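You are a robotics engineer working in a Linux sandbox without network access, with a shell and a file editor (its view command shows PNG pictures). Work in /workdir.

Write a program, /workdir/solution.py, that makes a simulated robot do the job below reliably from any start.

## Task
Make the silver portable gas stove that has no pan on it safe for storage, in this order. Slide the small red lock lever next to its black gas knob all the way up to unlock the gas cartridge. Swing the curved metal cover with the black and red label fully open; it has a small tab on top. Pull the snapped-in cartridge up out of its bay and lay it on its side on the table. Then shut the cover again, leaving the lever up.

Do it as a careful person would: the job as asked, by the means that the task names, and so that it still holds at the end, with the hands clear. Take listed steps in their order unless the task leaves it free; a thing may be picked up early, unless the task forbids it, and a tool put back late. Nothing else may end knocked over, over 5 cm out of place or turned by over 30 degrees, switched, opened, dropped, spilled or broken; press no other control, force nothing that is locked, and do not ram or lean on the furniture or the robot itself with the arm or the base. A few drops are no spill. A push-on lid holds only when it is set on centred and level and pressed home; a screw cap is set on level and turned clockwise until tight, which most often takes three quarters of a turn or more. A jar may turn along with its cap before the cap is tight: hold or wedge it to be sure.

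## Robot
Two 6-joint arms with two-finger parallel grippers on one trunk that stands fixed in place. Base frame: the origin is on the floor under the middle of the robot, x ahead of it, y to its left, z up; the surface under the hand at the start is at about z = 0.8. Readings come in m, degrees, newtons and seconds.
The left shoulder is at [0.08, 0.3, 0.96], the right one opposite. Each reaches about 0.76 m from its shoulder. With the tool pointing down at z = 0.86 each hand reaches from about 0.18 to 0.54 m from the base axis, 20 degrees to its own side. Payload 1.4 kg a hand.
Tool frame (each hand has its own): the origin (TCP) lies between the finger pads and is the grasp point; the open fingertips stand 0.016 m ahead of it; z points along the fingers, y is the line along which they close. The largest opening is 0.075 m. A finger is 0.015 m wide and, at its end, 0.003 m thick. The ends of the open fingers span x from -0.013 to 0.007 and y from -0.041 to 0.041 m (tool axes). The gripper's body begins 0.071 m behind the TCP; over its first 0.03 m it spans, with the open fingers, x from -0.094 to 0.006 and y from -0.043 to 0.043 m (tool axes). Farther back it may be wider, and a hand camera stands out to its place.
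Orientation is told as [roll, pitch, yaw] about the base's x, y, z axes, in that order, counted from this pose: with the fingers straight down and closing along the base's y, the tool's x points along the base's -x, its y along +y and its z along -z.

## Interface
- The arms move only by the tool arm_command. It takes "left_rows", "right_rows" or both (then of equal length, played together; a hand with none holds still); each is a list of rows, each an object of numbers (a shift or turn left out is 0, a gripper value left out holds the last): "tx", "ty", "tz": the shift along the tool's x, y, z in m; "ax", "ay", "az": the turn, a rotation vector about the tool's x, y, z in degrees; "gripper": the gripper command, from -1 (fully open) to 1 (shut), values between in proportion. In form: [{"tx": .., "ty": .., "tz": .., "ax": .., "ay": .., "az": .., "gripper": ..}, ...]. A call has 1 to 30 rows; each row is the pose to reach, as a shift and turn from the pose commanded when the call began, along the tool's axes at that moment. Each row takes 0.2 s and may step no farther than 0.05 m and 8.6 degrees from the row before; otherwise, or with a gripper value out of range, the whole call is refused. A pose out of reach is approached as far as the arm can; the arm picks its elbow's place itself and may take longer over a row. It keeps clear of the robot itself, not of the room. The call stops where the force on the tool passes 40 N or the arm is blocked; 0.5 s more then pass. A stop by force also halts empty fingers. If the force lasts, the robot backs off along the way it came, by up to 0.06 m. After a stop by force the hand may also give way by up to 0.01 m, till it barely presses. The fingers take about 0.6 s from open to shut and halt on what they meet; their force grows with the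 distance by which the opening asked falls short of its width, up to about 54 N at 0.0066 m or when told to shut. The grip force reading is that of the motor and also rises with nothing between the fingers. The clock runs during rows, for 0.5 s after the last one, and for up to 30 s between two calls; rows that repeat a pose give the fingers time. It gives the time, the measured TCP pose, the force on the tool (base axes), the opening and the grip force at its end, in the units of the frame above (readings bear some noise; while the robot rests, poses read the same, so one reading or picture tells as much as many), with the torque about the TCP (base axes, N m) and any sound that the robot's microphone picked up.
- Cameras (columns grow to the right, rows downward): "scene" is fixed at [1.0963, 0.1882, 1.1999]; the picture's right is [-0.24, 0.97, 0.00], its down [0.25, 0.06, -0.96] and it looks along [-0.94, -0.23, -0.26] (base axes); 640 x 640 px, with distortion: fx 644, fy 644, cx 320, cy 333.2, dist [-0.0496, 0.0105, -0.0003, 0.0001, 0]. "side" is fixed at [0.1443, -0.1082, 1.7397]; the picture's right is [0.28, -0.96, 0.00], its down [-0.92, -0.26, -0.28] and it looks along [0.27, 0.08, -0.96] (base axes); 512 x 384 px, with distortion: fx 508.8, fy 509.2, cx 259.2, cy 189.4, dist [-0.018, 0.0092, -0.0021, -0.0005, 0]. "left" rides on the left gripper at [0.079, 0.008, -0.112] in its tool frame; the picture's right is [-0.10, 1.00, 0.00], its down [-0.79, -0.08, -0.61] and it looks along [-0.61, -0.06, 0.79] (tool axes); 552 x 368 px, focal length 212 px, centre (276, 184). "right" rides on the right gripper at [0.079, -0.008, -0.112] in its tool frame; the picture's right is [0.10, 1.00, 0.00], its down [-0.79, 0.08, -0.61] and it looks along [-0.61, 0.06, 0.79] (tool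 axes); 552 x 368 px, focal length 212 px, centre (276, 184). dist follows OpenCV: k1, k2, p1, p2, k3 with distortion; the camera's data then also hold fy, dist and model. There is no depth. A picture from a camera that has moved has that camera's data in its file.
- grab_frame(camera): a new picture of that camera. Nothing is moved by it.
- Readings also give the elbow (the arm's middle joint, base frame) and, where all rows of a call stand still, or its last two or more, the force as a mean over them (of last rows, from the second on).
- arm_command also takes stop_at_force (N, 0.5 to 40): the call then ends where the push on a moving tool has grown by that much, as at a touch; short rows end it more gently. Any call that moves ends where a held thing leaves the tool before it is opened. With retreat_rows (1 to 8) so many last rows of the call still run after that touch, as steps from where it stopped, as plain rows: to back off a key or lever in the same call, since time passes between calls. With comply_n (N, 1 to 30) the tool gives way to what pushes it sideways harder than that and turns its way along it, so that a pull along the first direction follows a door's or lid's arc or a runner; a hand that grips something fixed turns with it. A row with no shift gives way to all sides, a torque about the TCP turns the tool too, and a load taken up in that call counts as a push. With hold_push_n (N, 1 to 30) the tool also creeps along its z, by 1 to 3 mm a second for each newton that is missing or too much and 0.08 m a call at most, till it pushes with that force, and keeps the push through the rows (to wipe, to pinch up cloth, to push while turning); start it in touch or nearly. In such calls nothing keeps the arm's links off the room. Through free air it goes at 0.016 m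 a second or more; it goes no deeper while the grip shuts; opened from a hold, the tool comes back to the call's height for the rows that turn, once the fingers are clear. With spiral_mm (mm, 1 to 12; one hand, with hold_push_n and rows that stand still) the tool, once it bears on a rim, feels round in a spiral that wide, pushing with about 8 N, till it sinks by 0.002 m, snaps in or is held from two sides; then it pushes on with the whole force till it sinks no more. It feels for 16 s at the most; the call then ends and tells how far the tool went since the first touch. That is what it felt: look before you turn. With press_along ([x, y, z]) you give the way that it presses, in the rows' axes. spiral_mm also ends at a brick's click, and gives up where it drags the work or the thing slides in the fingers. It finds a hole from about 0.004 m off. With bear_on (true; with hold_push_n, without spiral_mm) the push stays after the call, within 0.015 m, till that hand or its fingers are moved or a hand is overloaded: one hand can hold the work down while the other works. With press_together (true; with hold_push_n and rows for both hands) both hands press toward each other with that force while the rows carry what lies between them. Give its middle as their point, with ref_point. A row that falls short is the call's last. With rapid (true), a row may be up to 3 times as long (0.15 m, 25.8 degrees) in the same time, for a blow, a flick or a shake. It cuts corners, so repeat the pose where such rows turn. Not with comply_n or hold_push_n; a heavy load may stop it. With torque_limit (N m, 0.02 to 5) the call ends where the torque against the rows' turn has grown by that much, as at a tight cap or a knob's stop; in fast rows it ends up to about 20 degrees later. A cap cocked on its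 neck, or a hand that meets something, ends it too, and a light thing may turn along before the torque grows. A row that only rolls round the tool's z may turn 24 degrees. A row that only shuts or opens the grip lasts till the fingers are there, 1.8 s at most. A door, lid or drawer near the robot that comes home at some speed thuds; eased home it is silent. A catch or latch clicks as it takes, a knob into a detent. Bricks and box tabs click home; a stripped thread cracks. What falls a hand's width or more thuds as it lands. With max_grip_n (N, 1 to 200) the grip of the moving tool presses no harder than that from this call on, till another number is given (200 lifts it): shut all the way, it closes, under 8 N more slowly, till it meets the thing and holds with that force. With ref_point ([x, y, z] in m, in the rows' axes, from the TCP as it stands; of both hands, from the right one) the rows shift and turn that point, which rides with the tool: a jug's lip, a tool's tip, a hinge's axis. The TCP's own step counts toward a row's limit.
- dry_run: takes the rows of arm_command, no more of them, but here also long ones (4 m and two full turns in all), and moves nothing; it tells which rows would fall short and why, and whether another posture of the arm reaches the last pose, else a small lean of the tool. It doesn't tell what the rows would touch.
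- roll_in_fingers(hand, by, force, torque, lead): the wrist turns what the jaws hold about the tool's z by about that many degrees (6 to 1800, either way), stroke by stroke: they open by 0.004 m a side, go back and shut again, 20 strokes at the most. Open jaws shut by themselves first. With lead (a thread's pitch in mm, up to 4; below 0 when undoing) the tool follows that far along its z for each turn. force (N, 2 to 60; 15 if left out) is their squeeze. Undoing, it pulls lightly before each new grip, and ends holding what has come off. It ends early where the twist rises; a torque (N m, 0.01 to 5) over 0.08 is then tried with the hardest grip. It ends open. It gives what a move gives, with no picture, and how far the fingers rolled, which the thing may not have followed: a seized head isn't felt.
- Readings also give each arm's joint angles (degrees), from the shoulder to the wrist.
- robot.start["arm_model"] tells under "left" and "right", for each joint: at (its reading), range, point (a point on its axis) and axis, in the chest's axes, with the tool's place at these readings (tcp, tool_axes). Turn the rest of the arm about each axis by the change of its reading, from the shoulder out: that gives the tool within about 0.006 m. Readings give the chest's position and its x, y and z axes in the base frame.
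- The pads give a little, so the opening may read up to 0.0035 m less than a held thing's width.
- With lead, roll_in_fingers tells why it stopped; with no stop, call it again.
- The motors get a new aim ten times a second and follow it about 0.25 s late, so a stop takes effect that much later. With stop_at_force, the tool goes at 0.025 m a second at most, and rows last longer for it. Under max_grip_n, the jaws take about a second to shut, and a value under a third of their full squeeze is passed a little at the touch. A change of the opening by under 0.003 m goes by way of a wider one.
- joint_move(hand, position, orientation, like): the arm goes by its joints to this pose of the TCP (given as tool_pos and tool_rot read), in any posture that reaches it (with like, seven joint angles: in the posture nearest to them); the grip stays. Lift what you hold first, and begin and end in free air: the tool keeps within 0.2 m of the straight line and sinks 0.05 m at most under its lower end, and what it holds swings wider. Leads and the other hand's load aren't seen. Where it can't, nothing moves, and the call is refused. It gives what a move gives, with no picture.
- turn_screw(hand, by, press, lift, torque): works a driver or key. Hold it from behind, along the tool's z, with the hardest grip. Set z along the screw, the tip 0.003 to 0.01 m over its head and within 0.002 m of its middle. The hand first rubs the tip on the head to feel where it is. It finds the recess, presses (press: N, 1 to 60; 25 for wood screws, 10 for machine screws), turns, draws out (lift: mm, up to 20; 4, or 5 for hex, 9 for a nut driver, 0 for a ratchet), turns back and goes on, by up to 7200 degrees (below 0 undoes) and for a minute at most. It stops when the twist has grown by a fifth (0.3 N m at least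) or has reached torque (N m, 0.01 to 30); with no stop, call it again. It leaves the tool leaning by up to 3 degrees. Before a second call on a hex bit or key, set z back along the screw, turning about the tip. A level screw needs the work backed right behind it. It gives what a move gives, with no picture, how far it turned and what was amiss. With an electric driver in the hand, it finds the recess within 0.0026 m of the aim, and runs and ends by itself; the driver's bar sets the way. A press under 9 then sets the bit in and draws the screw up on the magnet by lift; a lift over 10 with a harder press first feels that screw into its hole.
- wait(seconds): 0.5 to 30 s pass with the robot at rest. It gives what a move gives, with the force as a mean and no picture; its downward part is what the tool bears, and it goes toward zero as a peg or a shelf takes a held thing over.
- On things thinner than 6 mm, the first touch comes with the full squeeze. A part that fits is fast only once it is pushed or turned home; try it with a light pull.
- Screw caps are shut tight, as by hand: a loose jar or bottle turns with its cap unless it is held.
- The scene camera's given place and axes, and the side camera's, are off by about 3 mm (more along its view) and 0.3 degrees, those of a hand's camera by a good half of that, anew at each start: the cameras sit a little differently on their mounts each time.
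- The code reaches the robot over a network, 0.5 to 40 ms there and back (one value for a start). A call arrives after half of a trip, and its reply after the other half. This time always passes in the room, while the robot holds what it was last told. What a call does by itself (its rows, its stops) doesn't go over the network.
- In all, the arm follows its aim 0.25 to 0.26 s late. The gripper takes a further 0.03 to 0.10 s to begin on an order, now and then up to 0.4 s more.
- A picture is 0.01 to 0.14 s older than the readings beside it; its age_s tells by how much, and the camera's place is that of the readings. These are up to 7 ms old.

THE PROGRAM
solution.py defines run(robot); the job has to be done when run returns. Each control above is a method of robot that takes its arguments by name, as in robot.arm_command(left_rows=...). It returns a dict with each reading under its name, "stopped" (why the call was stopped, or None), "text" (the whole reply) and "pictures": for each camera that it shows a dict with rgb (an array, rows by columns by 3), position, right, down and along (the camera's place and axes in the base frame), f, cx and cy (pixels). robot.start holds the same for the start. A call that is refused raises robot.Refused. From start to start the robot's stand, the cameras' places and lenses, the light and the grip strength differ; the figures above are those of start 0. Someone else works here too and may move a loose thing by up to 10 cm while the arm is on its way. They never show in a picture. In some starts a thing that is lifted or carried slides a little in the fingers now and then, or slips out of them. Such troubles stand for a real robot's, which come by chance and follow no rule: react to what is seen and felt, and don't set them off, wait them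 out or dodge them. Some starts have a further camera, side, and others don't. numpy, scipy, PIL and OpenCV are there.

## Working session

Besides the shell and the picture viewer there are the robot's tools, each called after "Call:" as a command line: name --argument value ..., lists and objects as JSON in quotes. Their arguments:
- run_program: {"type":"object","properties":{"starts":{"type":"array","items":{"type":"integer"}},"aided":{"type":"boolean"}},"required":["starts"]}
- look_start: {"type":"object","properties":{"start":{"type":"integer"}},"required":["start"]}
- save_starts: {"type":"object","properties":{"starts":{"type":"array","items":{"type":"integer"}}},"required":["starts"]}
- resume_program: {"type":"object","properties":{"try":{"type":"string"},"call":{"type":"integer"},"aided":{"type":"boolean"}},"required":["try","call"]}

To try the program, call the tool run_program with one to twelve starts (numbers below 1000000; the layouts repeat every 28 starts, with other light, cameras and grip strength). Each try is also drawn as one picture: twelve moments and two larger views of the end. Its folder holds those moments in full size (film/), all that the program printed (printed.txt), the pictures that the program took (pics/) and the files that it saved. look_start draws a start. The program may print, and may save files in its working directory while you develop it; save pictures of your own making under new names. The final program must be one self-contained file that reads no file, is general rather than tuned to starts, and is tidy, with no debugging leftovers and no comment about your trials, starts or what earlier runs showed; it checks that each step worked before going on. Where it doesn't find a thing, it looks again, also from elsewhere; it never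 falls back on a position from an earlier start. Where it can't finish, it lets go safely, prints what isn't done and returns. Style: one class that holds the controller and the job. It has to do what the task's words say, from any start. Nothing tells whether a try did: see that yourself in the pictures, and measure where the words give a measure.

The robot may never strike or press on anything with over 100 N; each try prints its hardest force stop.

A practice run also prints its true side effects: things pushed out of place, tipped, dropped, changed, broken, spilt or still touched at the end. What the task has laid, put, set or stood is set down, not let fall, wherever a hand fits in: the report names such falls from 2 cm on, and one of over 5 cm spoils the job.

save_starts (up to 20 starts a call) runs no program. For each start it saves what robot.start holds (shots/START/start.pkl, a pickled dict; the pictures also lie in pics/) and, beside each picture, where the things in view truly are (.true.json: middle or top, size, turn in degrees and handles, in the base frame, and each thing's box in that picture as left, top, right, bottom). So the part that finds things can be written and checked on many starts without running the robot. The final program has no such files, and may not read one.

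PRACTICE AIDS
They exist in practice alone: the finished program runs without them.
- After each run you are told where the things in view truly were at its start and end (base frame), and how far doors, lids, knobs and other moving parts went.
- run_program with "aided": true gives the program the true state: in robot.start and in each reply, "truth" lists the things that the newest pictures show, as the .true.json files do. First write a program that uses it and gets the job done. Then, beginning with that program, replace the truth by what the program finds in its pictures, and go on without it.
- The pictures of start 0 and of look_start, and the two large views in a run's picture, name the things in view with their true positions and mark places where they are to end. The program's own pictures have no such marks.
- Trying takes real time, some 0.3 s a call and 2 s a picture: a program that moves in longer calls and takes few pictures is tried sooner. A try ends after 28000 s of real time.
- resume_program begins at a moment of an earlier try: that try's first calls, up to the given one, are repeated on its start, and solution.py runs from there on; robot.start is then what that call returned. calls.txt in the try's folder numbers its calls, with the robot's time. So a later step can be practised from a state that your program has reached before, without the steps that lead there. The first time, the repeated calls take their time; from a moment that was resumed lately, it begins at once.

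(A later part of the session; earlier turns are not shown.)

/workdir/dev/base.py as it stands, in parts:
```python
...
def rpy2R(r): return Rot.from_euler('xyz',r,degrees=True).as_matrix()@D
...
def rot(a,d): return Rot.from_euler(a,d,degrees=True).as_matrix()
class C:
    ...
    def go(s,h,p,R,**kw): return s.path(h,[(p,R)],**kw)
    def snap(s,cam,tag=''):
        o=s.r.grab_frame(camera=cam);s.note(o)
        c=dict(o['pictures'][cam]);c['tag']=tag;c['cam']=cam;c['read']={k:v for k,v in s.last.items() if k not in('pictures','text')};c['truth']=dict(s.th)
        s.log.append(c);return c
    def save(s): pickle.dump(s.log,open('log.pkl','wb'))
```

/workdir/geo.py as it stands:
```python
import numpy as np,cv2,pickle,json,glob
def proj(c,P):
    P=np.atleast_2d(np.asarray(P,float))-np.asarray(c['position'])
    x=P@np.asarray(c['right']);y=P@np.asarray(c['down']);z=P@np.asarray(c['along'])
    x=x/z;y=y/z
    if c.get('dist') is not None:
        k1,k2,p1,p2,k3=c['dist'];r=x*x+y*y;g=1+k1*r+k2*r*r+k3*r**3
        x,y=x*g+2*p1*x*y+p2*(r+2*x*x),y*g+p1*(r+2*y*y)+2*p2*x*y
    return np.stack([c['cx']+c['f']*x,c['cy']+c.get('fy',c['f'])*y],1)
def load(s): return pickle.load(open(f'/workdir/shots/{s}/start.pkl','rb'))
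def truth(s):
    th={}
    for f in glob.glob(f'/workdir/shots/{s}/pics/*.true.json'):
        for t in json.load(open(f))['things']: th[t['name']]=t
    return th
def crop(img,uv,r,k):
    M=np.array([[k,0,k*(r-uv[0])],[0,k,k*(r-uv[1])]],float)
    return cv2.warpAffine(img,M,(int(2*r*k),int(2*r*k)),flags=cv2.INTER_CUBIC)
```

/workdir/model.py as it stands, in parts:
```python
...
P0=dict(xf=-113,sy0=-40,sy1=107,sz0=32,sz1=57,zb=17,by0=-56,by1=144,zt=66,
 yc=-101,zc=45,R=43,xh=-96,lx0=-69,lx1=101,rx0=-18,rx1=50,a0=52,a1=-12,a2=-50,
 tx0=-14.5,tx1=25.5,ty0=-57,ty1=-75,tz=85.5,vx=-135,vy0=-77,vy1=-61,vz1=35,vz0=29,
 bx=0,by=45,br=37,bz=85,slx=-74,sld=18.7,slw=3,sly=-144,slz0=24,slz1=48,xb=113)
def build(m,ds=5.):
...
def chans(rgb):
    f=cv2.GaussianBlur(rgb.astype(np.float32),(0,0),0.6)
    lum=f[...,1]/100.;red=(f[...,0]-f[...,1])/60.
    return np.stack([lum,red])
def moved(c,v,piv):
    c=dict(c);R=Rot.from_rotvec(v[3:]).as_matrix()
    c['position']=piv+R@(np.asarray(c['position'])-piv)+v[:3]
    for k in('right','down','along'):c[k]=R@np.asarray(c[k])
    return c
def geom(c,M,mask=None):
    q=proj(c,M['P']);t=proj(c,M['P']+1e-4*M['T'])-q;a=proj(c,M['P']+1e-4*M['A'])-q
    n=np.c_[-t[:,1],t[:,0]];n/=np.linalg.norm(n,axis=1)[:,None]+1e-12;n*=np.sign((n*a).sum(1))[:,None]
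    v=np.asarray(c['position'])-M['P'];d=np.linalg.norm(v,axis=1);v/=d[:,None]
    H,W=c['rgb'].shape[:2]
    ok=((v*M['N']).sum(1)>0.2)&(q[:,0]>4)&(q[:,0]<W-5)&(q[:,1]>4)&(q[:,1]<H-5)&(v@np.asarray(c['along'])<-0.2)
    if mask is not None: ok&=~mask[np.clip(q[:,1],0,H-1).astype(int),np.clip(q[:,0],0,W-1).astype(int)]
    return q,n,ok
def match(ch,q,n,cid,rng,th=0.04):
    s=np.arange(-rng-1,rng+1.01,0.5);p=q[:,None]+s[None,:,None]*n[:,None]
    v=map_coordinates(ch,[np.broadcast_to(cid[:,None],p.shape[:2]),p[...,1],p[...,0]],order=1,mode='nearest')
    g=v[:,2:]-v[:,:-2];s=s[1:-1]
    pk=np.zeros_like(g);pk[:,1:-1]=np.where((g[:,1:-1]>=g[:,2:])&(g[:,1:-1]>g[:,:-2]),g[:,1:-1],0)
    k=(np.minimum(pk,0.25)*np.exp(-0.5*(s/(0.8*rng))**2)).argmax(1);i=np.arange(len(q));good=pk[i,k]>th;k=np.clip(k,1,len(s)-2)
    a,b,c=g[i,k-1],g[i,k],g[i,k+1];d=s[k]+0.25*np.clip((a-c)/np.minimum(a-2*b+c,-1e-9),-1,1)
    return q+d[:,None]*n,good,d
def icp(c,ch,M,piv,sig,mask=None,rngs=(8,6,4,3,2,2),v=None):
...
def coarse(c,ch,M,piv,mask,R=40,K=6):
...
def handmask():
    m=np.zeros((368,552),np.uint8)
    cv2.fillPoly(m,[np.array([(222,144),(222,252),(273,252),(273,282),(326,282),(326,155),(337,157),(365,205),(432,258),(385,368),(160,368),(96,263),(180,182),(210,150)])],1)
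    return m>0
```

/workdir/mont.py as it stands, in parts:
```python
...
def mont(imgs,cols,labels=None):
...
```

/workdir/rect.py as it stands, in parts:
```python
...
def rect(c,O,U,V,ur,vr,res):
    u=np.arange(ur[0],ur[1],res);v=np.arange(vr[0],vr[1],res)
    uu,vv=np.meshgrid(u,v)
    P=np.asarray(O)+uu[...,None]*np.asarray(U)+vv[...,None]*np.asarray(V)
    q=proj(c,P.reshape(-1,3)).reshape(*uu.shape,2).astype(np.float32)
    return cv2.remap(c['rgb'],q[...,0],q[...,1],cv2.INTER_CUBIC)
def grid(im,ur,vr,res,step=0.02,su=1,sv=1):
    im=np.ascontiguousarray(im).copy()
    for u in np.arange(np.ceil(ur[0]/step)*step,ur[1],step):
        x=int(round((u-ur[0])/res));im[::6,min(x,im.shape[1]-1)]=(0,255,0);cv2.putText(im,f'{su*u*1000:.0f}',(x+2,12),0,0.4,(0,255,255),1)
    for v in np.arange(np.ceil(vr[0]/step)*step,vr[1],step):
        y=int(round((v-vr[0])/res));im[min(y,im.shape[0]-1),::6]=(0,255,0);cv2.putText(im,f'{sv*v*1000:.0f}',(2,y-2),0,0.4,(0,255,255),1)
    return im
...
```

View /workdir/view/z.png

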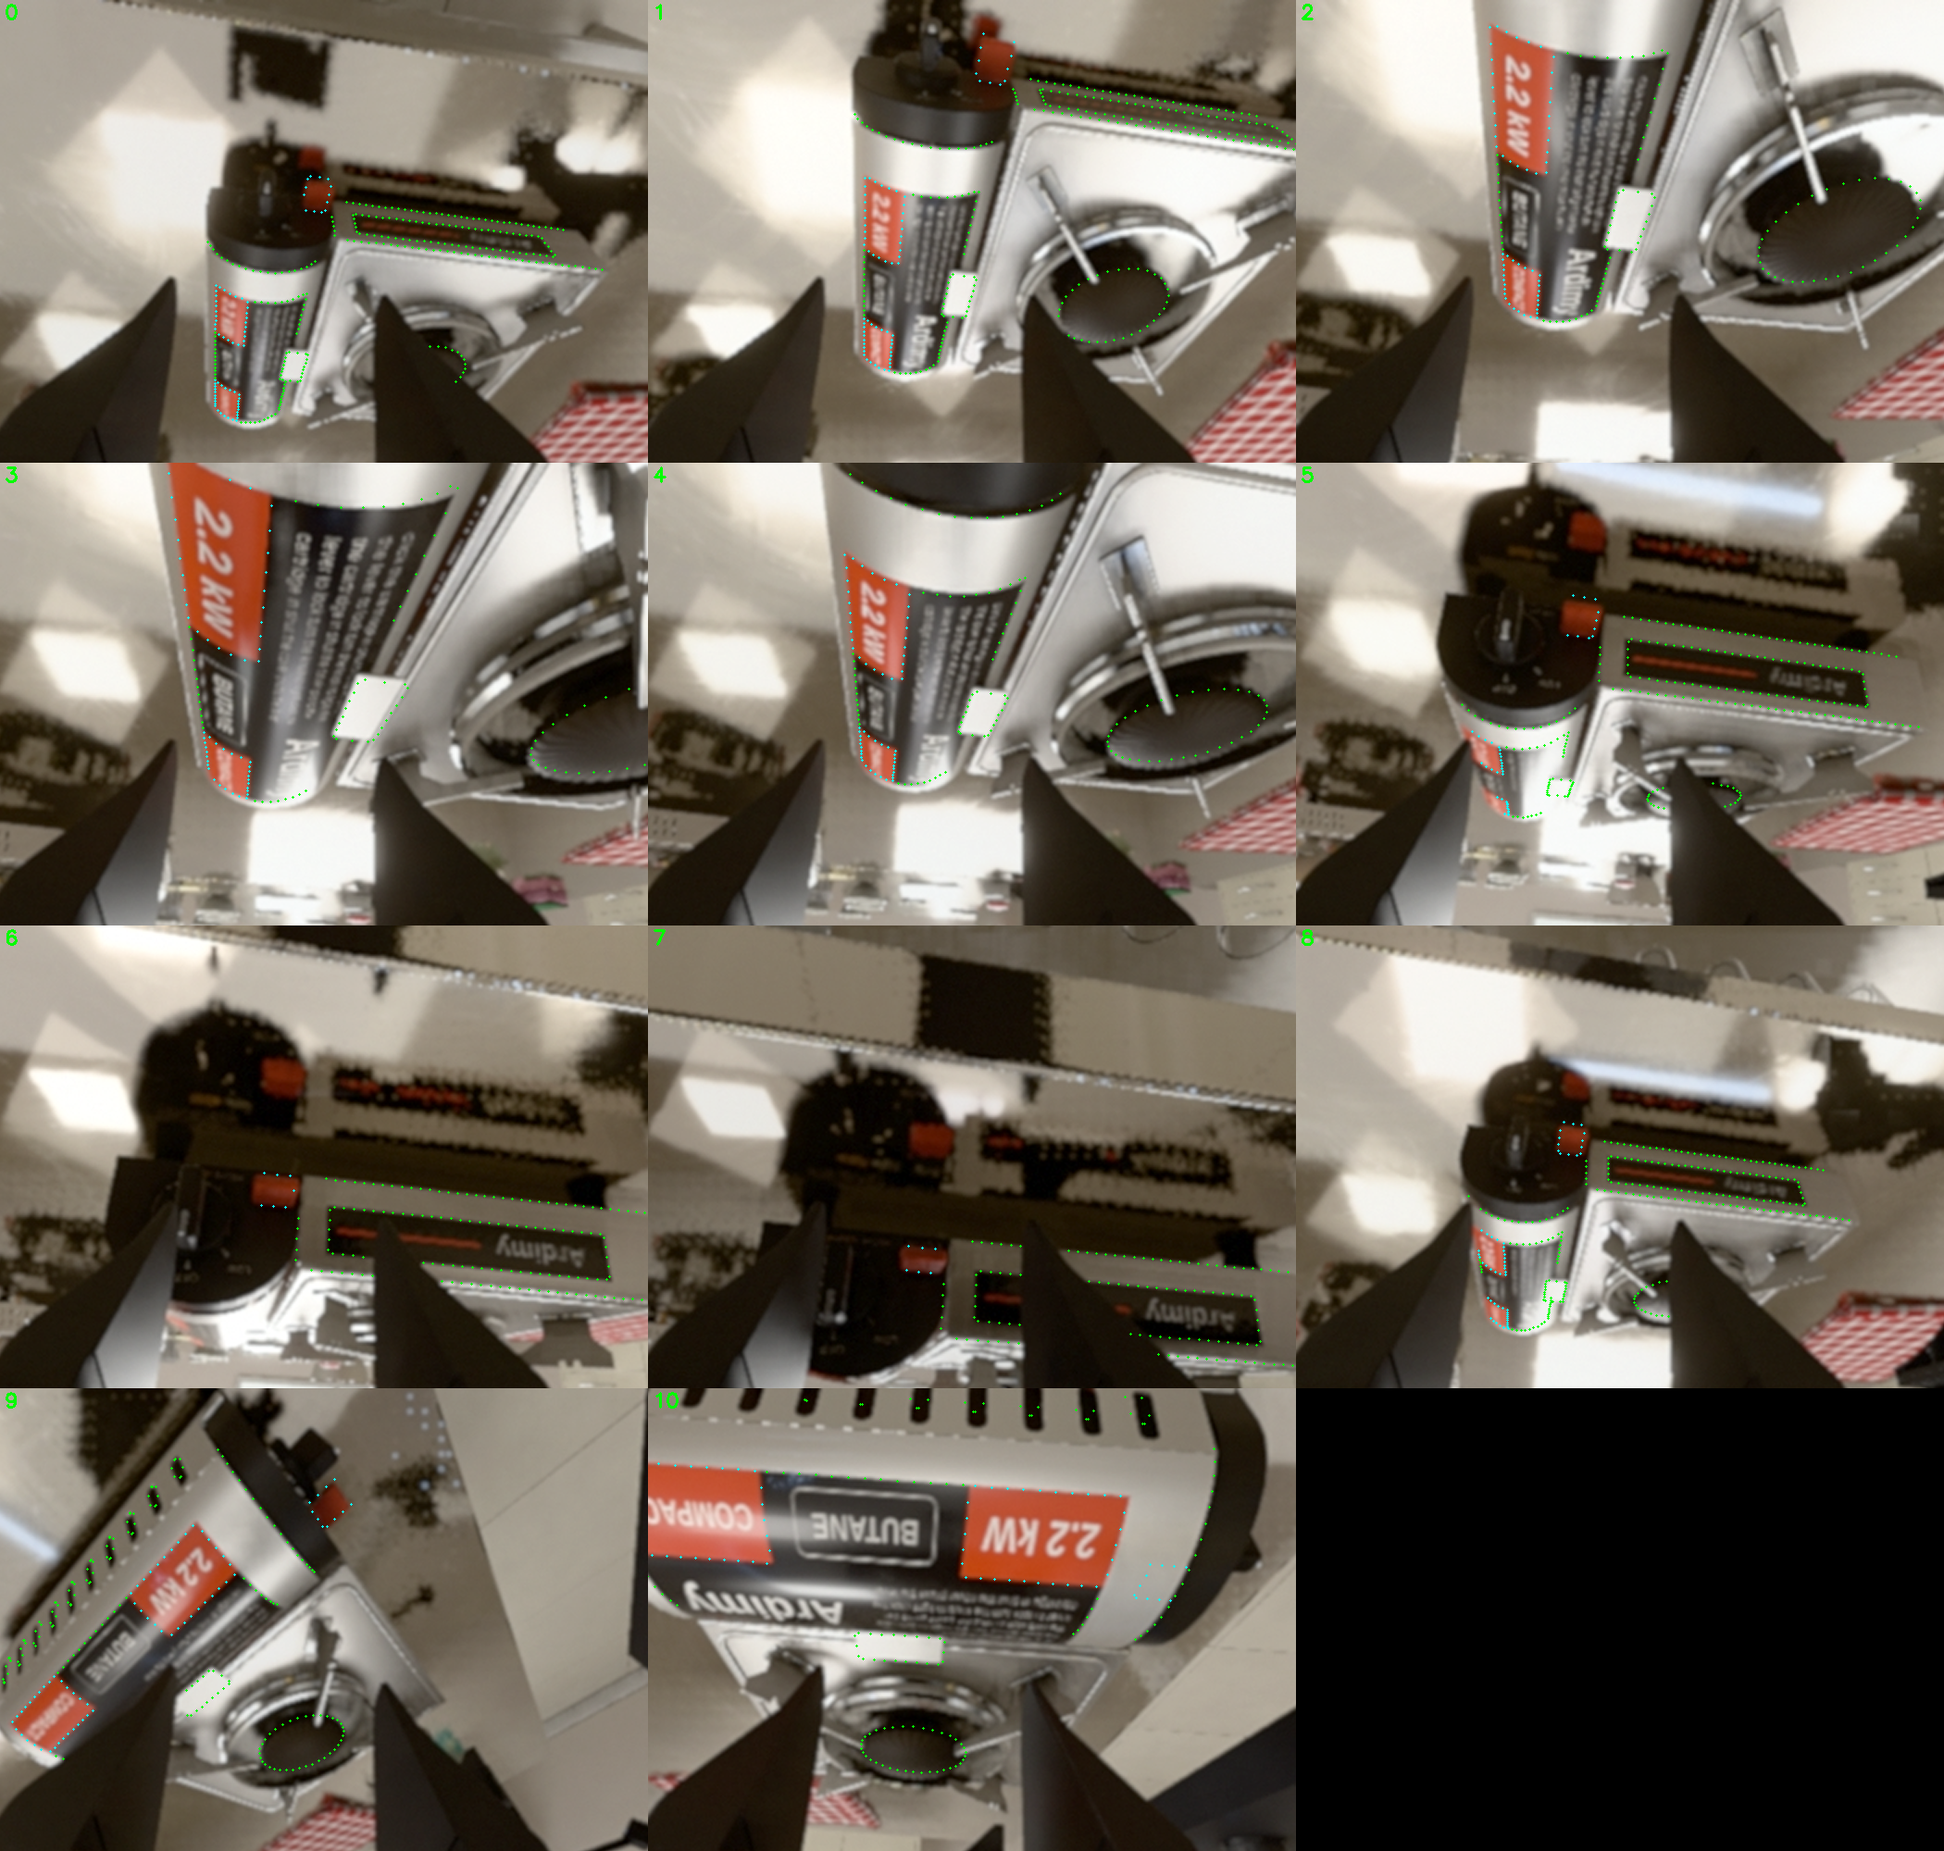

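```bash
cd /workdir; cat > dev/e2.py <<'E'
def run(robot):
    c=C(robot)
    S=np.array(c.th['spare gas stove']['centre']);S[2]=0
    h='right';far=(S[0]-0.5)*200
    c.go(h,[0.38,-0.3,1.02],rpy2R([0,-15,0]))
    c.go(h,[0.42,-0.1,1.05],rpy2R([0,-20,0]),hold=1);c.snap(h)
    def F(t,sd=0,yaw=0): return rot('y',-t)@rot('x',sd)@rpy2R([0,0,yaw])
    for off,R in [((-0.16,-0.1,1.0),F(10+far)),((-0.08,-0.1,0.99),F(15+far)),((-0.02,-0.1,0.97),F(25+far)),((-0.17,-0.07,0.97),F(15+far/2)),((-0.16,-0.07,0.90),F(25)),((-0.165,-0.07,0.86),F(35)),((-0.2,-0.07,0.98),F(20)),((-0.05,-0.12,0.98),F(10+far,20,45)),((0,-0.09,0.95),F(8+far,30,90)),((-0.03,-0.16,0.97),F(8+far,30,75)),((-0.1,-0.1,1.0),F(20+far,0,0))]:
        c.go(h,S+off,R,hold=1);c.snap(h)
    c.go(h,[0.38,-0.3,1.02],rpy2R([0,-15,0]))
    for g in (0,1,-1):
        c.go(h,[0.38,-0.3,1.02],rpy2R([0,-15,0]),g=g,hold=3);c.snap(h,'g')
    h='left'
    c.go(h,[0.38,0.3,1.02],rpy2R([0,-15,0]))
    for off,R in [((-0.16,-0.02,1.0),F(10+far)),((-0.08,-0.0,0.99),F(20+far)),((-0.05,0.02,0.99),F(15+far,-20,-45)),((-0.17,-0.04,0.97),F(15+far/2)),((-0.17,-0.06,0.88),F(30)),((-0.2,-0.04,1.0),F(20))]:
        c.go(h,S+off,R,hold=1);c.snap(h)
    c.save()
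E
cat dev/base.py dev/e2.py > solution.py
```

```text
(no output)
```

Call:
run_program --starts '[1,2,3]' --aided true

```text
start 1: the program ran to its end; ended at 49 s after 45 calls; force stops 0; side effects: none; picture: runs/004_start1/film.png
truly, at the start (base frame, m): spare gas stove lock lever middle [0.476, -0.017, 0.832], slid to 0.026 (shut 0.0, open 0.026); spare gas stove cartridge lid middle [0.606, -0.06, 0.873], turned to -0.0 degrees (shut 0.0, open 105.0); spare gas stove middle [0.6, 0.052, 0.849], turned -90.0 degrees; spare gas stove gas knob middle [0.477, -0.054, 0.847], turned to -0.0 degrees (shut 0.0, open -150.0); gas cartridge middle [0.61, -0.049, 0.852], turned -90.0 degrees
truly, at the end (base frame, m): spare gas stove lock lever middle [0.476, -0.017, 0.832], slid to 0.026 (shut 0.0, open 0.026); spare gas stove cartridge lid middle [0.606, -0.06, 0.873], turned to -0.0 degrees (shut 0.0, open 105.0); spare gas stove middle [0.6, 0.052, 0.849], turned -90.0 degrees; spare gas stove gas knob middle [0.477, -0.054, 0.847], turned to -0.0 degrees (shut 0.0, open -150.0); gas cartridge middle [0.61, -0.049, 0.852], turned -90.0 degrees
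truly, parts that move: spare gas stove lock lever slides from 0 (shut) to 26 (open) mm: 26 at the start, 26 to 26 on the way, 26 at the end; spare gas stove cartridge lid turns from 0 (shut) to 105 (open) degrees: -0 at the start, -0 to -0 on the way, -0 at the end; spare gas stove gas knob turns from 0 (shut) to -150 (open) degrees: -0 at the start, -0 to -0 on the way, -0 at the end
, 0.0, 63.1, 69.3, 103.2, 38.9] None []
t=17.7 right cmd [ 0.55  -0.068  0.98 ] err [ 0.8 -0.1  3.1] rerr [ 0.  -0.4 -0.4] F [-8.5, -3.7, -4.0] w 0.075 0.1 q [25.3, 39.1, 0.0, 55.9, 49.5, 84.2, -22.9] None []
t=20.0 right cmd [ 0.6   -0.038  0.95 ] err [-0.9  0.3  3.7] rerr [-0.1 -0.2 -0.2] F [-12.4, -5.4, -3.5] w 0.075 0.1 q [25.3, 47.0, 0.0, 52.5, 43.1, 74.1, -66.7] None []
t=21.6 right cmd [ 0.57  -0.108  0.97 ] err [ 2.4  1.3 -4.2] rerr [-0.5  0.1 -0.1] F [7.1, 2.6, 0.6] w 0.075 0.0 q [18.4, 35.8, 0.0, 67.1, 42.1, 70.2, -57.9] None []
t=25.0 right cmd [ 0.5   -0.048  1.   ] err [ 0.7 -1.5  2.8] rerr [ 0.5 -0.1  0.3] F [-3.0, -3.7, -1.8] w 0.075 0.0 q [34.1, 29.6, 0.0, 67.5, 47.8, 110.7, 27.5] None []
t=28.0 right cmd [ 0.38 -0.3   1.02] err [ 1.1  0.  -3.8] rerr [-0.2  0.8 -0.3] F [2.7, 0.3, -0.2] w 0.075 0.0 q [0.1, 7.7, 0.0, 87.3, 70.7, 90.3, 0.3] None []
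t=29.5 right cmd [ 0.38 -0.3   1.02] err [ 0.7 -0.4 -1.7] rerr [-0.3  0.4  0. ] F [2.4, 1.0, 0.2] w 0.0382 0.0 q [0.1, 7.3, 0.0, 87.3, 70.7, 90.3, 0.0] None []
t=31.5 right cmd [ 0.38 -0.3   1.02] err [ 0.7  0.1 -1.7] rerr [-0.3  0.4  0. ] F [1.0, -0.2, -0.4] w 0.0 44.6 q [0.2, 7.3, 0.0, 87.3, 70.7, 90.3, 0.0] None []
t=33.2 right cmd [ 0.38 -0.3   1.02] err [ 0.9  0.2 -1.9] rerr [-0.   0.4 -0. ] F [0.6, -0.3, -0.2] w 0.075 0.0 q [0.1, 7.3, 0.0, 87.3, 70.7, 90.0, 0.0] None []
t=35.0 left cmd [0.38 0.3  1.02] err [ 0.3 -0.4 -4.8] rerr [ 0.1  0.8 -0.1] F [2.9, 0.2, 0.1] w 0.0749 0.1 q [0.2, 7.5, 0.0, 87.8, 70.5, 90.1, 0.0] None []
t=38.2 left cmd [0.44  0.032 1.   ] err [-0.5 -0.6  2.9] rerr [-0.5 -0.  -0.2] F [-6.4, 7.2, -4.7] w 0.0749 0.1 q [38.6, 29.3, 0.0, 64.0, 62.1, 107.7, 34.6] None []
t=39.8 left cmd [0.52  0.052 0.99 ] err [-2.  -2.4  5.4] rerr [-0.7 -0.2  0. ] F [-2.5, 1.1, -0.1] w 0.0749 0.0 q [32.9, 33.0, 0.0, 64.0, 47.3, 110.0, 26.6] None []
t=42.4 left cmd [0.55  0.072 0.99 ] err [-0.3 -0.9  4.5] rerr [-0.2 -0.7  0.1] F [-9.1, 3.2, -3.5] w 0.0749 0.1 q [25.7, 33.2, 0.0, 65.2, 41.5, 85.8, -24.1] None []
t=44.9 left cmd [0.43  0.012 0.97 ] err [-0.3  2.7  2. ] rerr [-0.4 -0.3 -0.1] F [-7.2, 7.8, -3.1] w 0.0749 0.1 q [40.0, 33.7, 0.0, 63.0, 63.2, 105.7, 37.2] None []
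t=46.5 left cmd [ 0.43  -0.008  0.88 ] err [1.8 0.7 4.7] rerr [-0.5 -0.  -0.1] F [3.6, -2.9, 0.8] w 0.0749 0.0 q [43.1, 35.4, 0.0, 81.3, 40.2, 109.6, 39.1] None []
t=48.5 left cmd [0.4   0.012 1.   ] err [-0.6  1.1  4.5] rerr [-0.2 -0.6 -0.3] F [-4.6, 3.7, -2.5] w 0.0749 0.2 q [41.6, 34.0, 0.0, 54.1, 76.0, 103.3, 39.5] None []

start 2: the program ran to its end; ended at 48 s after 45 calls; force stops 0; side effects: none; picture: runs/004_start2/film.png
truly, at the start (base frame, m): spare gas stove lock lever middle [0.376, -0.017, 0.832], slid to 0.026 (shut 0.0, open 0.026); spare gas stove cartridge lid middle [0.506, -0.06, 0.873], turned to -0.0 degrees (shut 0.0, open 105.0); spare gas stove middle [0.5, 0.052, 0.849], turned -90.0 degrees; spare gas stove gas knob middle [0.377, -0.054, 0.847], turned to -0.0 degrees (shut 0.0, open -150.0); gas cartridge middle [0.51, -0.049, 0.852], turned -90.0 degrees; steel bowl middle [0.64, -0.595, 0.83], turned 90.0 degrees; tea towel middle [0.75, 0.518, 0.803], its own corners [[0.934, 0.435, 0.801], [0.932, 0.439, 0.803], [0.926, 0.437, 0.804], [0.921, 0.436, 0.806]], 27% lying open
truly, at the end (base frame, m): spare gas stove lock lever middle [0.376, -0.017, 0.832], slid to 0.026 (shut 0.0, open 0.026); spare gas stove cartridge lid middle [0.506, -0.06, 0.873], turned to -0.0 degrees (shut 0.0, open 105.0); spare gas stove middle [0.5, 0.052, 0.849], turned -90.0 degrees; spare gas stove gas knob middle [0.377, -0.054, 0.847], turned to -0.0 degrees (shut 0.0, open -150.0); gas cartridge middle [0.51, -0.049, 0.852], turned -90.0 degrees; steel bowl middle [0.64, -0.595, 0.83], turned 90.0 degrees
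truly, parts that move: spare gas stove lock lever slides from 0 (shut) to 26 (open) mm: 26 at the start, 26 to 26 on the way, 26 at the end; spare gas stove cartridge lid turns from 0 (shut) to 105 (open) degrees: -0 at the start, -0 to -0 on the way, -0 at the end; spare gas stove gas knob turns from 0 (shut) to -150 (open) degrees: -0 at the start, -0 to -0 on the way, -0 at the end
15.8, 0.0, 86.3, 65.6, 105.8, 49.6] None []
t=18.3 right cmd [ 0.45  -0.068  0.98 ] err [-1.3  2.1  2.3] rerr [ 0.  -0.4 -0.3] F [-10.8, -5.4, -5.7] w 0.075 0.0 q [28.0, 34.3, 0.0, 59.5, 67.7, 77.2, -16.6] None []
t=20.7 right cmd [ 0.5   -0.038  0.95 ] err [-2.5 -0.2  2.5] rerr [-0.3  0.2 -0.2] F [-5.7, -2.2, -1.7] w 0.075 0.0 q [27.7, 40.3, 0.0, 57.9, 60.6, 67.5, -60.0] None []
t=22.2 right cmd [ 0.47  -0.108  0.97 ] err [ 3.   1.5 -2.9] rerr [-0.3 -0.3  0.3] F [5.2, 1.2, 1.1] w 0.075 0.1 q [20.3, 30.0, 0.0, 70.6, 61.0, 65.1, -53.2] None []
t=25.6 right cmd [ 0.4   -0.048  1.   ] err [-0.9 -1.   1.1] rerr [ 0.4 -0.3  0.3] F [-3.6, -2.7, -2.4] w 0.075 0.0 q [37.8, 26.9, 0.0, 66.0, 70.5, 102.0, 35.8] None []
t=28.4 right cmd [ 0.38 -0.3   1.02] err [ 1.7  0.1 -3.7] rerr [-0.3  0.4 -0.5] F [1.4, 0.8, -2.2] w 0.075 0.1 q [0.2, 7.5, 0.0, 87.6, 70.3, 90.4, 0.5] None []
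t=29.9 right cmd [ 0.38 -0.3   1.02] err [ 1.7  0.  -3.8] rerr [-0.4  0.4 -0.3] F [2.1, -0.6, -0.1] w 0.0379 0.1 q [0.2, 7.5, 0.0, 87.6, 70.3, 90.5, 0.4] None []
t=31.4 right cmd [ 0.38 -0.3   1.02] err [ 1.7 -0.2 -3.7] rerr [-0.4  0.4 -0.1] F [1.2, 0.4, 0.8] w 0.0 43.9 q [0.2, 7.5, 0.0, 87.6, 70.3, 90.5, 0.2] None []
t=33.2 right cmd [ 0.38 -0.3   1.02] err [ 0.5  0.3 -3.6] rerr [-0.1  0.6 -0.1] F [-1.2, 0.8, -2.3] w 0.075 0.0 q [0.1, 7.4, 0.0, 87.6, 70.6, 90.1, 0.2] None []
t=35.0 left cmd [0.38 0.3  1.02] err [-0.1  0.  -5.1] rerr [ 0.1  0.9 -0.1] F [0.6, -0.4, -1.8] w 0.075 0.2 q [0.1, 7.5, 0.0, 87.9, 70.5, 90.1, -0.1] None []
t=37.9 left cmd [0.34  0.032 1.   ] err [-0.7  1.8  1.7] rerr [-0.5 -0.5 -0.3] F [-0.7, 0.7, -0.9] w 0.075 0.0 q [42.2, 26.3, 0.0, 66.1, 79.5, 96.6, 41.5] None []
t=39.4 left cmd [0.42  0.052 0.99 ] err [-2.8  0.2  1.4] rerr [-0.3  0.3  0.1] F [-5.3, 3.3, -2.1] w 0.075 0.2 q [35.8, 30.4, 0.0, 62.8, 70.5, 101.2, 34.4] None []
t=42.0 left cmd [0.45  0.072 0.99 ] err [-0.2 -0.2  1.5] rerr [-0.2 -0.3  0.4] F [-0.3, 0.0, 0.8] w 0.075 0.1 q [28.1, 28.8, 0.0, 66.5, 61.8, 79.3, -17.1] None []
t=44.5 left cmd [0.33  0.012 0.97 ] err [0.5 0.2 0.2] rerr [-0.1  0.2 -0.2] F [-4.0, 4.4, -4.2] w 0.075 0.0 q [46.7, 24.5, 0.0, 75.8, 69.3, 100.6, 45.5] None []
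t=46.1 left cmd [ 0.33  -0.008  0.88 ] err [-0.6  1.6 -2.4] rerr [ 0.3  0.6 -0.1] F [-0.6, 3.3, -0.6] w 0.075 0.0 q [53.6, 22.8, 0.0, 101.7, 37.2, 113.4, 49.7] None []
t=48.0 left cmd [0.3   0.012 1.   ] err [-0.1  0.9 -6.3] rerr [ 0.9  0.2 -0.4] F [-1.2, 0.3, -1.8] w 0.075 0.1 q [52.2, 17.8, 0.0, 80.0, 70.3, 105.9, 49.9] None []

start 3: the program ran to its end; ended at 48 s after 45 calls; force stops 0; side effects: none; picture: runs/004_start3/film.png
truly, at the start (base frame, m): spare gas stove lock lever middle [0.426, -0.017, 0.832], slid to 0.026 (shut 0.0, open 0.026); spare gas stove cartridge lid middle [0.556, -0.06, 0.873], turned to -0.0 degrees (shut 0.0, open 105.0); spare gas stove middle [0.55, 0.052, 0.849], turned -90.0 degrees; spare gas stove gas knob middle [0.427, -0.054, 0.847], turned to -0.0 degrees (shut 0.0, open -150.0); gas cartridge middle [0.56, -0.049, 0.852], turned -90.0 degrees; steel bowl middle [0.69, -0.595, 0.83], turned 90.0 degrees
truly, at the end (base frame, m): spare gas stove lock lever middle [0.426, -0.017, 0.832], slid to 0.026 (shut 0.0, open 0.026); spare gas stove cartridge lid middle [0.556, -0.06, 0.873], turned to -0.0 degrees (shut 0.0, open 105.0); spare gas stove middle [0.55, 0.052, 0.849], turned -90.0 degrees; spare gas stove gas knob middle [0.427, -0.054, 0.847], turned to -0.0 degrees (shut 0.0, open -150.0); gas cartridge middle [0.56, -0.049, 0.852], turned -90.0 degrees
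truly, parts that move: spare gas stove lock lever slides from 0 (shut) to 26 (open) mm: 26 at the start, 26 to 26 on the way, 26 at the end; spare gas stove cartridge lid turns from 0 (shut) to 105 (open) degrees: -0 at the start, -0 to -0 on the way, -0 at the end; spare gas stove gas knob turns from 0 (shut) to -150 (open) degrees: -0 at the start, -0 to -0 on the way, -0 at the end
 0.0, 76.9, 65.9, 104.7, 43.9] None []
t=17.8 right cmd [ 0.5   -0.068  0.98 ] err [-0.5  0.4  0.3] rerr [ 0.  -0.4 -0.3] F [-5.4, -2.1, -1.9] w 0.075 0.1 q [26.5, 36.2, 0.0, 58.3, 58.5, 80.9, -19.7] None []
t=20.2 right cmd [ 0.55  -0.038  0.95 ] err [-2.1  0.   2.6] rerr [-0.2 -0.1 -0.3] F [-6.6, -2.9, -2.2] w 0.075 0.0 q [26.5, 42.9, 0.0, 55.9, 51.9, 71.2, -63.1] None []
t=21.8 right cmd [ 0.52  -0.108  0.97 ] err [ 2.2 -0.6 -3.8] rerr [-0.6 -0.3  0. ] F [3.8, 0.9, 0.6] w 0.075 0.0 q [19.2, 32.2, 0.0, 69.3, 51.7, 67.9, -55.5] None []
t=25.1 right cmd [ 0.45  -0.048  1.   ] err [ 1.  -1.2  1.3] rerr [ 0.3 -0.2  0.1] F [-3.7, -4.8, -2.6] w 0.075 0.0 q [35.9, 28.4, 0.0, 65.8, 60.4, 106.9, 32.0] None []
t=27.9 right cmd [ 0.38 -0.3   1.02] err [ 2.3  1.3 -3.4] rerr [-0.2  0.  -0.1] F [2.3, 1.9, 1.5] w 0.075 0.0 q [0.3, 7.3, 0.0, 87.8, 70.0, 90.3, 0.4] None []
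t=29.5 right cmd [ 0.38 -0.3   1.02] err [ 1.3  1.2 -3.4] rerr [-0.3  0.2 -0.1] F [3.1, -0.1, -0.1] w 0.038 0.0 q [0.4, 7.2, 0.0, 87.8, 70.2, 90.4, 0.4] None []
t=31.0 right cmd [ 0.38 -0.3   1.02] err [ 0.4  1.3 -2.6] rerr [-0.3  0.1 -0.2] F [1.9, 0.2, 0.8] w 0.0 45.2 q [0.4, 6.9, 0.0, 88.0, 70.2, 90.4, 0.4] None []
t=32.8 right cmd [ 0.38 -0.3   1.02] err [-0.6  1.8 -2.3] rerr [ 0.1  0.2 -0.2] F [1.0, 0.2, -0.6] w 0.075 0.2 q [0.3, 6.9, 0.0, 88.0, 70.4, 90.0, 0.4] None []
t=34.5 left cmd [0.38 0.3  1.02] err [-1.2  0.6 -7.2] rerr [ 0.1  0.8 -0.3] F [-1.2, -0.1, -2.7] w 0.0749 0.1 q [-0.1, 7.1, 0.0, 88.8, 69.9, 90.0, -0.4] None []
t=37.5 left cmd [0.39  0.032 1.   ] err [-1.5  0.4  2.9] rerr [-0.6 -0.  -0.1] F [-2.9, 3.8, -1.9] w 0.0749 0.0 q [40.3, 27.9, 0.0, 63.9, 72.3, 102.3, 38.6] None []
t=39.0 left cmd [0.47  0.052 0.99 ] err [-3.8 -1.7  4.4] rerr [-0.5 -0.  -0.2] F [-3.5, 1.8, -0.8] w 0.0749 0.1 q [34.5, 31.4, 0.0, 62.9, 60.0, 106.0, 30.8] None []
t=41.6 left cmd [0.5   0.072 0.99 ] err [-0.4 -1.   2.7] rerr [-0.1 -0.2  0.4] F [-5.7, 3.0, -2.1] w 0.0749 0.1 q [26.9, 31.1, 0.0, 64.9, 52.9, 83.0, -20.3] None []
t=44.2 left cmd [0.38  0.012 0.97 ] err [0.2 1.  1.4] rerr [-0.8 -0.1 -0.1] F [-2.9, 2.2, -0.9] w 0.0749 0.0 q [43.1, 28.5, 0.0, 70.3, 65.8, 103.0, 41.3] None []
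t=45.8 left cmd [ 0.38  -0.008  0.88 ] err [ 2.4 -1.3  6.2] rerr [-0.5 -0.  -0.1] F [-1.0, 1.6, 0.9] w 0.0749 0.1 q [47.9, 28.3, 0.0, 91.9, 38.3, 111.4, 43.8] None []
t=47.7 left cmd [0.35  0.012 1.   ] err [-1.1 -1.  -4.6] rerr [ 0.8 -0.  -0.1] F [-2.7, 1.7, -3.9] w 0.0749 0.0 q [46.8, 25.4, 0.0, 69.2, 72.0, 104.9, 44.8] None []
```

```bash
cd /workdir; cat > ba.py <<'E'
from model import *;from rect import *;from mont import mont
import sys
np.set_printoptions(precision=2,suppress=True,linewidth=200)
m=dict(P0);M=build(m);mask=handmask();V=[]
for run,s in(('003_start0',0),('004_start1',1),('004_start2',2),('004_start3',3)):
    for i,c in enumerate(pickle.load(open(f'runs/{run}/log.pkl','rb'))):
        if c['cam'] not in('left','right') or c['tag']=='g':continue
        c=dict(c);o=S(s);c['position']=c['position']-o;piv=np.array(c['read'][c['cam']+'_tool_pos'])-o
        V.append(dict(c=c,piv=piv,sig=np.r_[[0.01]*3,[0.05]*3],mask=mask if c['cam']=='right' else mask[:,::-1],nm=(s,i,c['cam']),hand=1))
for s in range(40):
    for cam in('scene','side'):
        if cam=='side' and s>19: continue
        c=dict(load(s)['pictures'][cam]);c['position']=c['position']-S(s)
        V.append(dict(c=c,piv=c['position'],sig=np.r_[[0.003]*3,[0.004]*3],mask=None,nm=(s,0,cam),hand=0))
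for w in V:
    w['ch']=chans(w['c']['rgb']);c=w['c']
    res=[icp(c,w['ch'],M,w['piv'],w['sig'],w['mask'],v=v,rngs=(10,8,6,4,3,2,2) if w['hand'] else (4,3,2,2)) for v in coarse(c,w['ch'],M,w['piv'],w['mask'],R=40 if w['hand'] else 12,K=3)]
    w['v'],w['n'],w['N']=max(res,key=lambda r:r[1])
V=[w for w in V if w['n']>0.5*w['N'] and w['n']>60];print(len(V),sum(w['hand'] for w in V))
keys=[k for k in m if k!='xb'];bias=np.zeros(4)
for it in range(6):
    M=build(m);dM=[(build({**m,k:m[k]+0.01})['P']-M['P'])/0.01 for k in keys];K=len(keys)+4
    H=np.eye(K)/10.**2;g=np.r_[[m[k]-P0[k] for k in keys],bias]/10.**2;st=[];E=[]
    for w in V:
        c,v,piv,sig=w['c'],w['v'],w['piv'],w['sig'];cc=moved(c,v,piv)
        q,n,ok=geom(cc,M,w['mask']);t,gd,d=match(w['ch'],q[ok],n[ok],M['ch'][ok],3);i=np.where(ok)[0][gd];t=t[gd];n=n[i];P=M['P'][i]
        B=np.eye(4)[M['ch'][i]+2*w['hand']]
        f=lambda v:((proj(moved(c,v,piv),P)-t)*n).sum(1)+B@bias
        e=f(v);Jv=np.stack([(f(v+1e-6*u)-e)/1e-6 for u in np.eye(6)],1)
        Jm=np.c_[np.stack([((proj(cc,P+0.01*d[i])-q[i])*n).sum(1)/0.01 for d in dM],1),B]
        W=1/(1+(e/0.5)**2)/1.0**2;E.append(e)
        A=Jv.T@(W[:,None]*Jv)+np.diag(1/sig**2);Bm=Jv.T@(W[:,None]*Jm);b=Jv.T@(W*e)+v/sig**2;Ai=np.linalg.inv(A)
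        H+=Jm.T@(W[:,None]*Jm)-Bm.T@Ai@Bm;g+=Jm.T@(W*e)-Bm.T@Ai@b;st.append((Ai,Bm,b))
    d=-np.linalg.solve(H,g)
    for k,x in zip(keys,d):m[k]+=x
    bias+=d[-4:]
    for w,(Ai,Bm,b) in zip(V,st): w['v']=w['v']-Ai@(b+Bm@d)
    print(it,np.median(np.abs(np.concatenate(E))),bias)
print({k:round(float(x),1) for k,x in m.items()})
pickle.dump(m,open('m.pkl','wb'))
for w in V:
    if w['hand']:print(w['nm'],w['v'][:3]*1000,np.degrees(w['v'][3:]),w['n'],w['N'])
pickle.dump([dict(nm=w['nm'],v=w['v'],read=w['c']['read'],n=w['n']) for w in V if w['hand']],open('errs.pkl','wb'))
E
time python3 ba.py
```

```text
114 62
0 0.343925185489598 [ 0.09 -0.13 -0.01 -0.23]
1 0.2660729508102526 [ 0.11 -0.16 -0.03 -0.28]
2 0.21724681151334863 [ 0.11 -0.16 -0.04 -0.28]
3 0.20020723039108412 [ 0.1  -0.16 -0.05 -0.27]
4 0.19368889927098243 [ 0.1  -0.16 -0.05 -0.27]
5 0.19240404776804482 [ 0.1  -0.16 -0.05 -0.27]
{'xf': -112.3, 'sy0': -42.6, 'sy1': 107.1, 'sz0': 32.7, 'sz1': 57.9, 'zb': 17.6, 'by0': -55.5, 'by1': 144.0, 'zt': 67.3, 'yc': -101.8, 'zc': 39.3, 'R': 50.9, 'xh': -95.1, 'lx0': -69.0, 'lx1': 100.2, 'rx0': -18.0, 'rx1': 49.7, 'a0': 39.3, 'a1': -12.0, 'a2': -43.6, 'tx0': -14.4, 'tx1': 26.1, 'ty0': -58.4, 'ty1': -77.0, 'tz': 86.2, 'vx': -132.0, 'vy0': -79.5, 'vy1': -60.0, 'vz1': 34.8, 'vz0': 31.6, 'bx': 0.3, 'by': 44.2, 'br': 37.5, 'bz': 86.1, 'slx': -74.6, 'sld': 18.6, 'slw': 3.2, 'sly': -147.7, 'slz0': 26.4, 'slz1': 55.6, 'xb': 113.0}
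(0, 0, 'right') [-0.02  0.75 -0.54] [ 0.09 -0.81  1.43] 288 325
(0, 1, 'right') [-0.93  2.77 -0.29] [-0.34 -1.11  1.67] 275 338
(0, 2, 'right') [-0.34  2.53  0.15] [-0.68 -0.64  1.77] 127 169
(0, 3, 'right') [ 1.27 -1.4  -0.23] [-0.58 -0.64  1.55] 101 151
(0, 4, 'right') [ 0.72 -0.92 -0.16] [-0.19 -0.61  1.58] 124 178
(0, 5, 'right') [ 0.48 -1.71 -0.38] [-0.44 -0.5   1.83] 207 273
(0, 6, 'right') [ 0.89 -1.26  0.72] [-0.4   0.06  2.03] 130 146
(0, 7, 'right') [ 3.08 -2.89 -0.26] [-0.55 -0.93  1.94] 101 120
(0, 8, 'right') [-0.4  -0.21 -0.64] [-0.   -0.61  1.86] 233 301
(0, 9, 'right') [0.69 0.78 0.91] [ 1.03 -1.12  1.47] 171 246
(0, 10, 'right') [ 1.02 -0.25  0.23] [ 0.37 -0.67  1.35] 115 197
(1, 0, 'right') [-2.   -3.66 -3.29] [0.5  1.8  0.19] 294 340
(1, 1, 'right') [-0.39 -6.19 -6.47] [0.02 2.02 0.59] 278 328
(1, 2, 'right') [-1.05 -3.9  -7.04] [0.11 1.98 0.95] 163 237
(1, 3, 'right') [ 0.78 -2.53 -8.42] [-0.42  1.86  1.35] 91 133
(1, 4, 'right') [ 1.11 -7.13 -6.28] [-0.11  2.02  0.45] 242 302
(1, 5, 'right') [ 0.51 -5.39 -5.02] [-0.1   2.22  0.64] 179 229
(1, 6, 'right') [ 1.52 -8.08 -6.36] [-0.46  2.4   0.44] 109 125
(1, 7, 'right') [-0.69 -5.11 -4.9 ] [-0.13  1.95  0.53] 257 310
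(1, 8, 'right') [-1.66 -4.76 -4.86] [0.24 2.15 0.97] 153 227
(1, 9, 'right') [-0.13 -3.13 -7.84] [-2.84  2.37  0.93] 105 202
(1, 10, 'right') [-1.84 -0.69 -4.67] [-1.98  2.22  0.67] 142 246
(1, 11, 'right') [ 0.87 -6.12 -7.56] [-0.12  1.94  0.93] 172 246
(1, 15, 'left') [-1.98  3.87  1.54] [ 2.59 -0.3   1.35] 229 302
(1, 16, 'left') [-4.69  1.22 -0.31] [2.11 0.12 1.22] 84 140
(1, 17, 'left') [-3.56  6.51 -3.51] [0.47 0.8  1.33] 94 141
(1, 18, 'left') [-1.05  5.25  1.88] [ 2.52 -0.3   1.1 ] 204 266
(1, 19, 'left') [0.24 6.81 1.61] [2.45 0.23 1.06] 142 174
(1, 20, 'left') [-2.04  2.84  1.74] [ 2.7  -0.55  0.79] 225 283
(2, 1, 'right') [ 1.41 -2.2  -1.32] [ 0.69 -0.02  2.41] 281 326
(2, 2, 'right') [ 0.39 -0.2   0.21] [0.44 0.02 2.67] 240 350
(2, 3, 'right') [ 0.98 -1.86 -0.  ] [ 0.4  -0.01  2.85] 118 167
(2, 4, 'right') [ 1.32 -2.8  -1.35] [0.63 0.13 2.67] 247 285
(2, 5, 'right') [ 1.91 -4.   -0.41] [0.18 0.73 2.6 ] 171 216
(2, 6, 'right') [ 0.11 -4.44  0.35] [-0.56  0.55  2.24] 102 132
(2, 7, 'right') [-0.67 -2.39 -1.25] [0.48 0.31 2.91] 254 302
(2, 8, 'right') [ 3.13 -1.26  2.7 ] [ 0.98 -0.78  2.66] 168 242
(2, 9, 'right') [2.44 2.9  2.78] [ 0.8  -0.98  2.75] 100 156
(2, 10, 'right') [2.9  1.14 2.8 ] [ 1.06 -1.47  2.54] 170 248
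(2, 11, 'right') [ 1.07 -2.96 -0.06] [0.51 0.01 2.59] 260 350
(2, 15, 'left') [ 0.77 15.41 -0.84] [ 4.3   3.25 -0.63] 204 267
(2, 17, 'left') [-2.02 13.98 -6.31] [ 2.48  3.94 -0.41] 87 140
(2, 18, 'left') [ 2.75 17.21 -2.51] [ 4.85  2.98 -0.38] 213 257
(2, 19, 'left') [ 6.84 21.04 -6.18] [ 5.46  3.08 -0.25] 127 163
(2, 20, 'left') [ 2.48 17.41 -3.67] [ 5.4   2.66 -0.5 ] 226 267
(3, 0, 'right') [-1.16 -0.74  2.79] [-0.27 -1.83 -1.93] 288 346
(3, 1, 'right') [ 0.31 -1.35  1.41] [ 0.01 -1.96 -1.79] 281 333
(3, 2, 'right') [-1.91  0.77  2.35] [ 0.23 -1.85 -1.64] 189 287
(3, 3, 'right') [-1.63  0.99  3.07] [ 0.53 -1.71 -1.71] 119 149
(3, 4, 'right') [ 0.58 -1.34  1.28] [ 0.15 -2.16 -1.64] 242 302
(3, 5, 'right') [ 1.37 -1.71  2.29] [ 0.39 -1.61 -1.63] 174 208
(3, 6, 'right') [ 1.33 -1.8   4.6 ] [ 0.72 -0.49 -1.61] 120 138
(3, 7, 'right') [-0.87 -0.51  1.26] [ 0.42 -2.18 -1.29] 245 299
(3, 8, 'right') [-1.52 -0.56  3.71] [-0.3  -0.51 -1.76] 160 231
(3, 9, 'right') [-1.34  0.45  2.75] [-0.93 -0.01 -1.78] 112 167
(3, 10, 'right') [-0.66 -0.75  3.16] [-0.84  0.12 -1.46] 170 248
(3, 15, 'left') [-0.19 -0.78 -1.42] [-0.7   0.74  1.25] 222 283
(3, 16, 'left') [-2.48 -2.04  0.69] [-0.69  0.82  0.61] 102 163
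(3, 17, 'left') [-2.44  3.16 -4.16] [-3.33  0.49  0.42] 87 142
(3, 18, 'left') [ 0.11 -0.16 -1.8 ] [-0.59  0.83  1.25] 218 269
(3, 19, 'left') [ 1.85  1.55 -1.67] [-0.59  1.67  0.87] 141 172
(3, 20, 'left') [-1.62 -2.19 -2.3 ] [-0.34  0.8   1.03] 228 279
real	0m6.921s
user	0m6.482s
sys	0m0.600s
```

```bash
cd /workdir; cat > t.py <<'E'
from rect import *;from mont import mont;from kin import rpy2R
ims=[]
L=pickle.load(open('runs/004_start2/log.pkl','rb'))
for i in(12,13,14):
    c=L[i];im=(255*(c['rgb']/255.)**0.5).astype(np.uint8);im=cv2.resize(im[120:330,90:440],None,fx=1.8,fy=1.8,interpolation=cv2.INTER_CUBIC)
    p=np.array(c['read']['right_tool_pos']);R=rpy2R(c['read']['right_tool_rot']);w=c['read']['right_grip_width']/2
    for P in[(0,0,0),(0.007,w,0.016),(0.007,-w,0.016),(-0.008,w,0.016),(-0.008,-w,0.016)]:
        q=(proj(c,p+R@P)[0]-[90,120]+.5)*1.8-.5;cv2.circle(im,tuple(int(round(x)) for x in q),2,(0,255,0),-1)
    ims.append(im)
ur=(-0.16,0.12);vr=(-0.26,0.03);res=0.00045
for s,h in((1,'left'),(33,'left'),(25,'right'),(9,'right'),(12,'right'),(29,'right')):
    d=load(s);c=d['pictures']['scene'];p=np.array(d[h+'_tool_pos']);R=rpy2R(d[h+'_tool_rot'])
    i=rect(c,p,R[:,0],R[:,2],ur,vr,res);ims.append(grid((255*(i/255.)**0.5).astype(np.uint8),ur,vr,res))
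cv2.imwrite('view/z.png',mont(ims,3)[:,:,::-1])
E
python3 t.py
```

```text
(no output)
```

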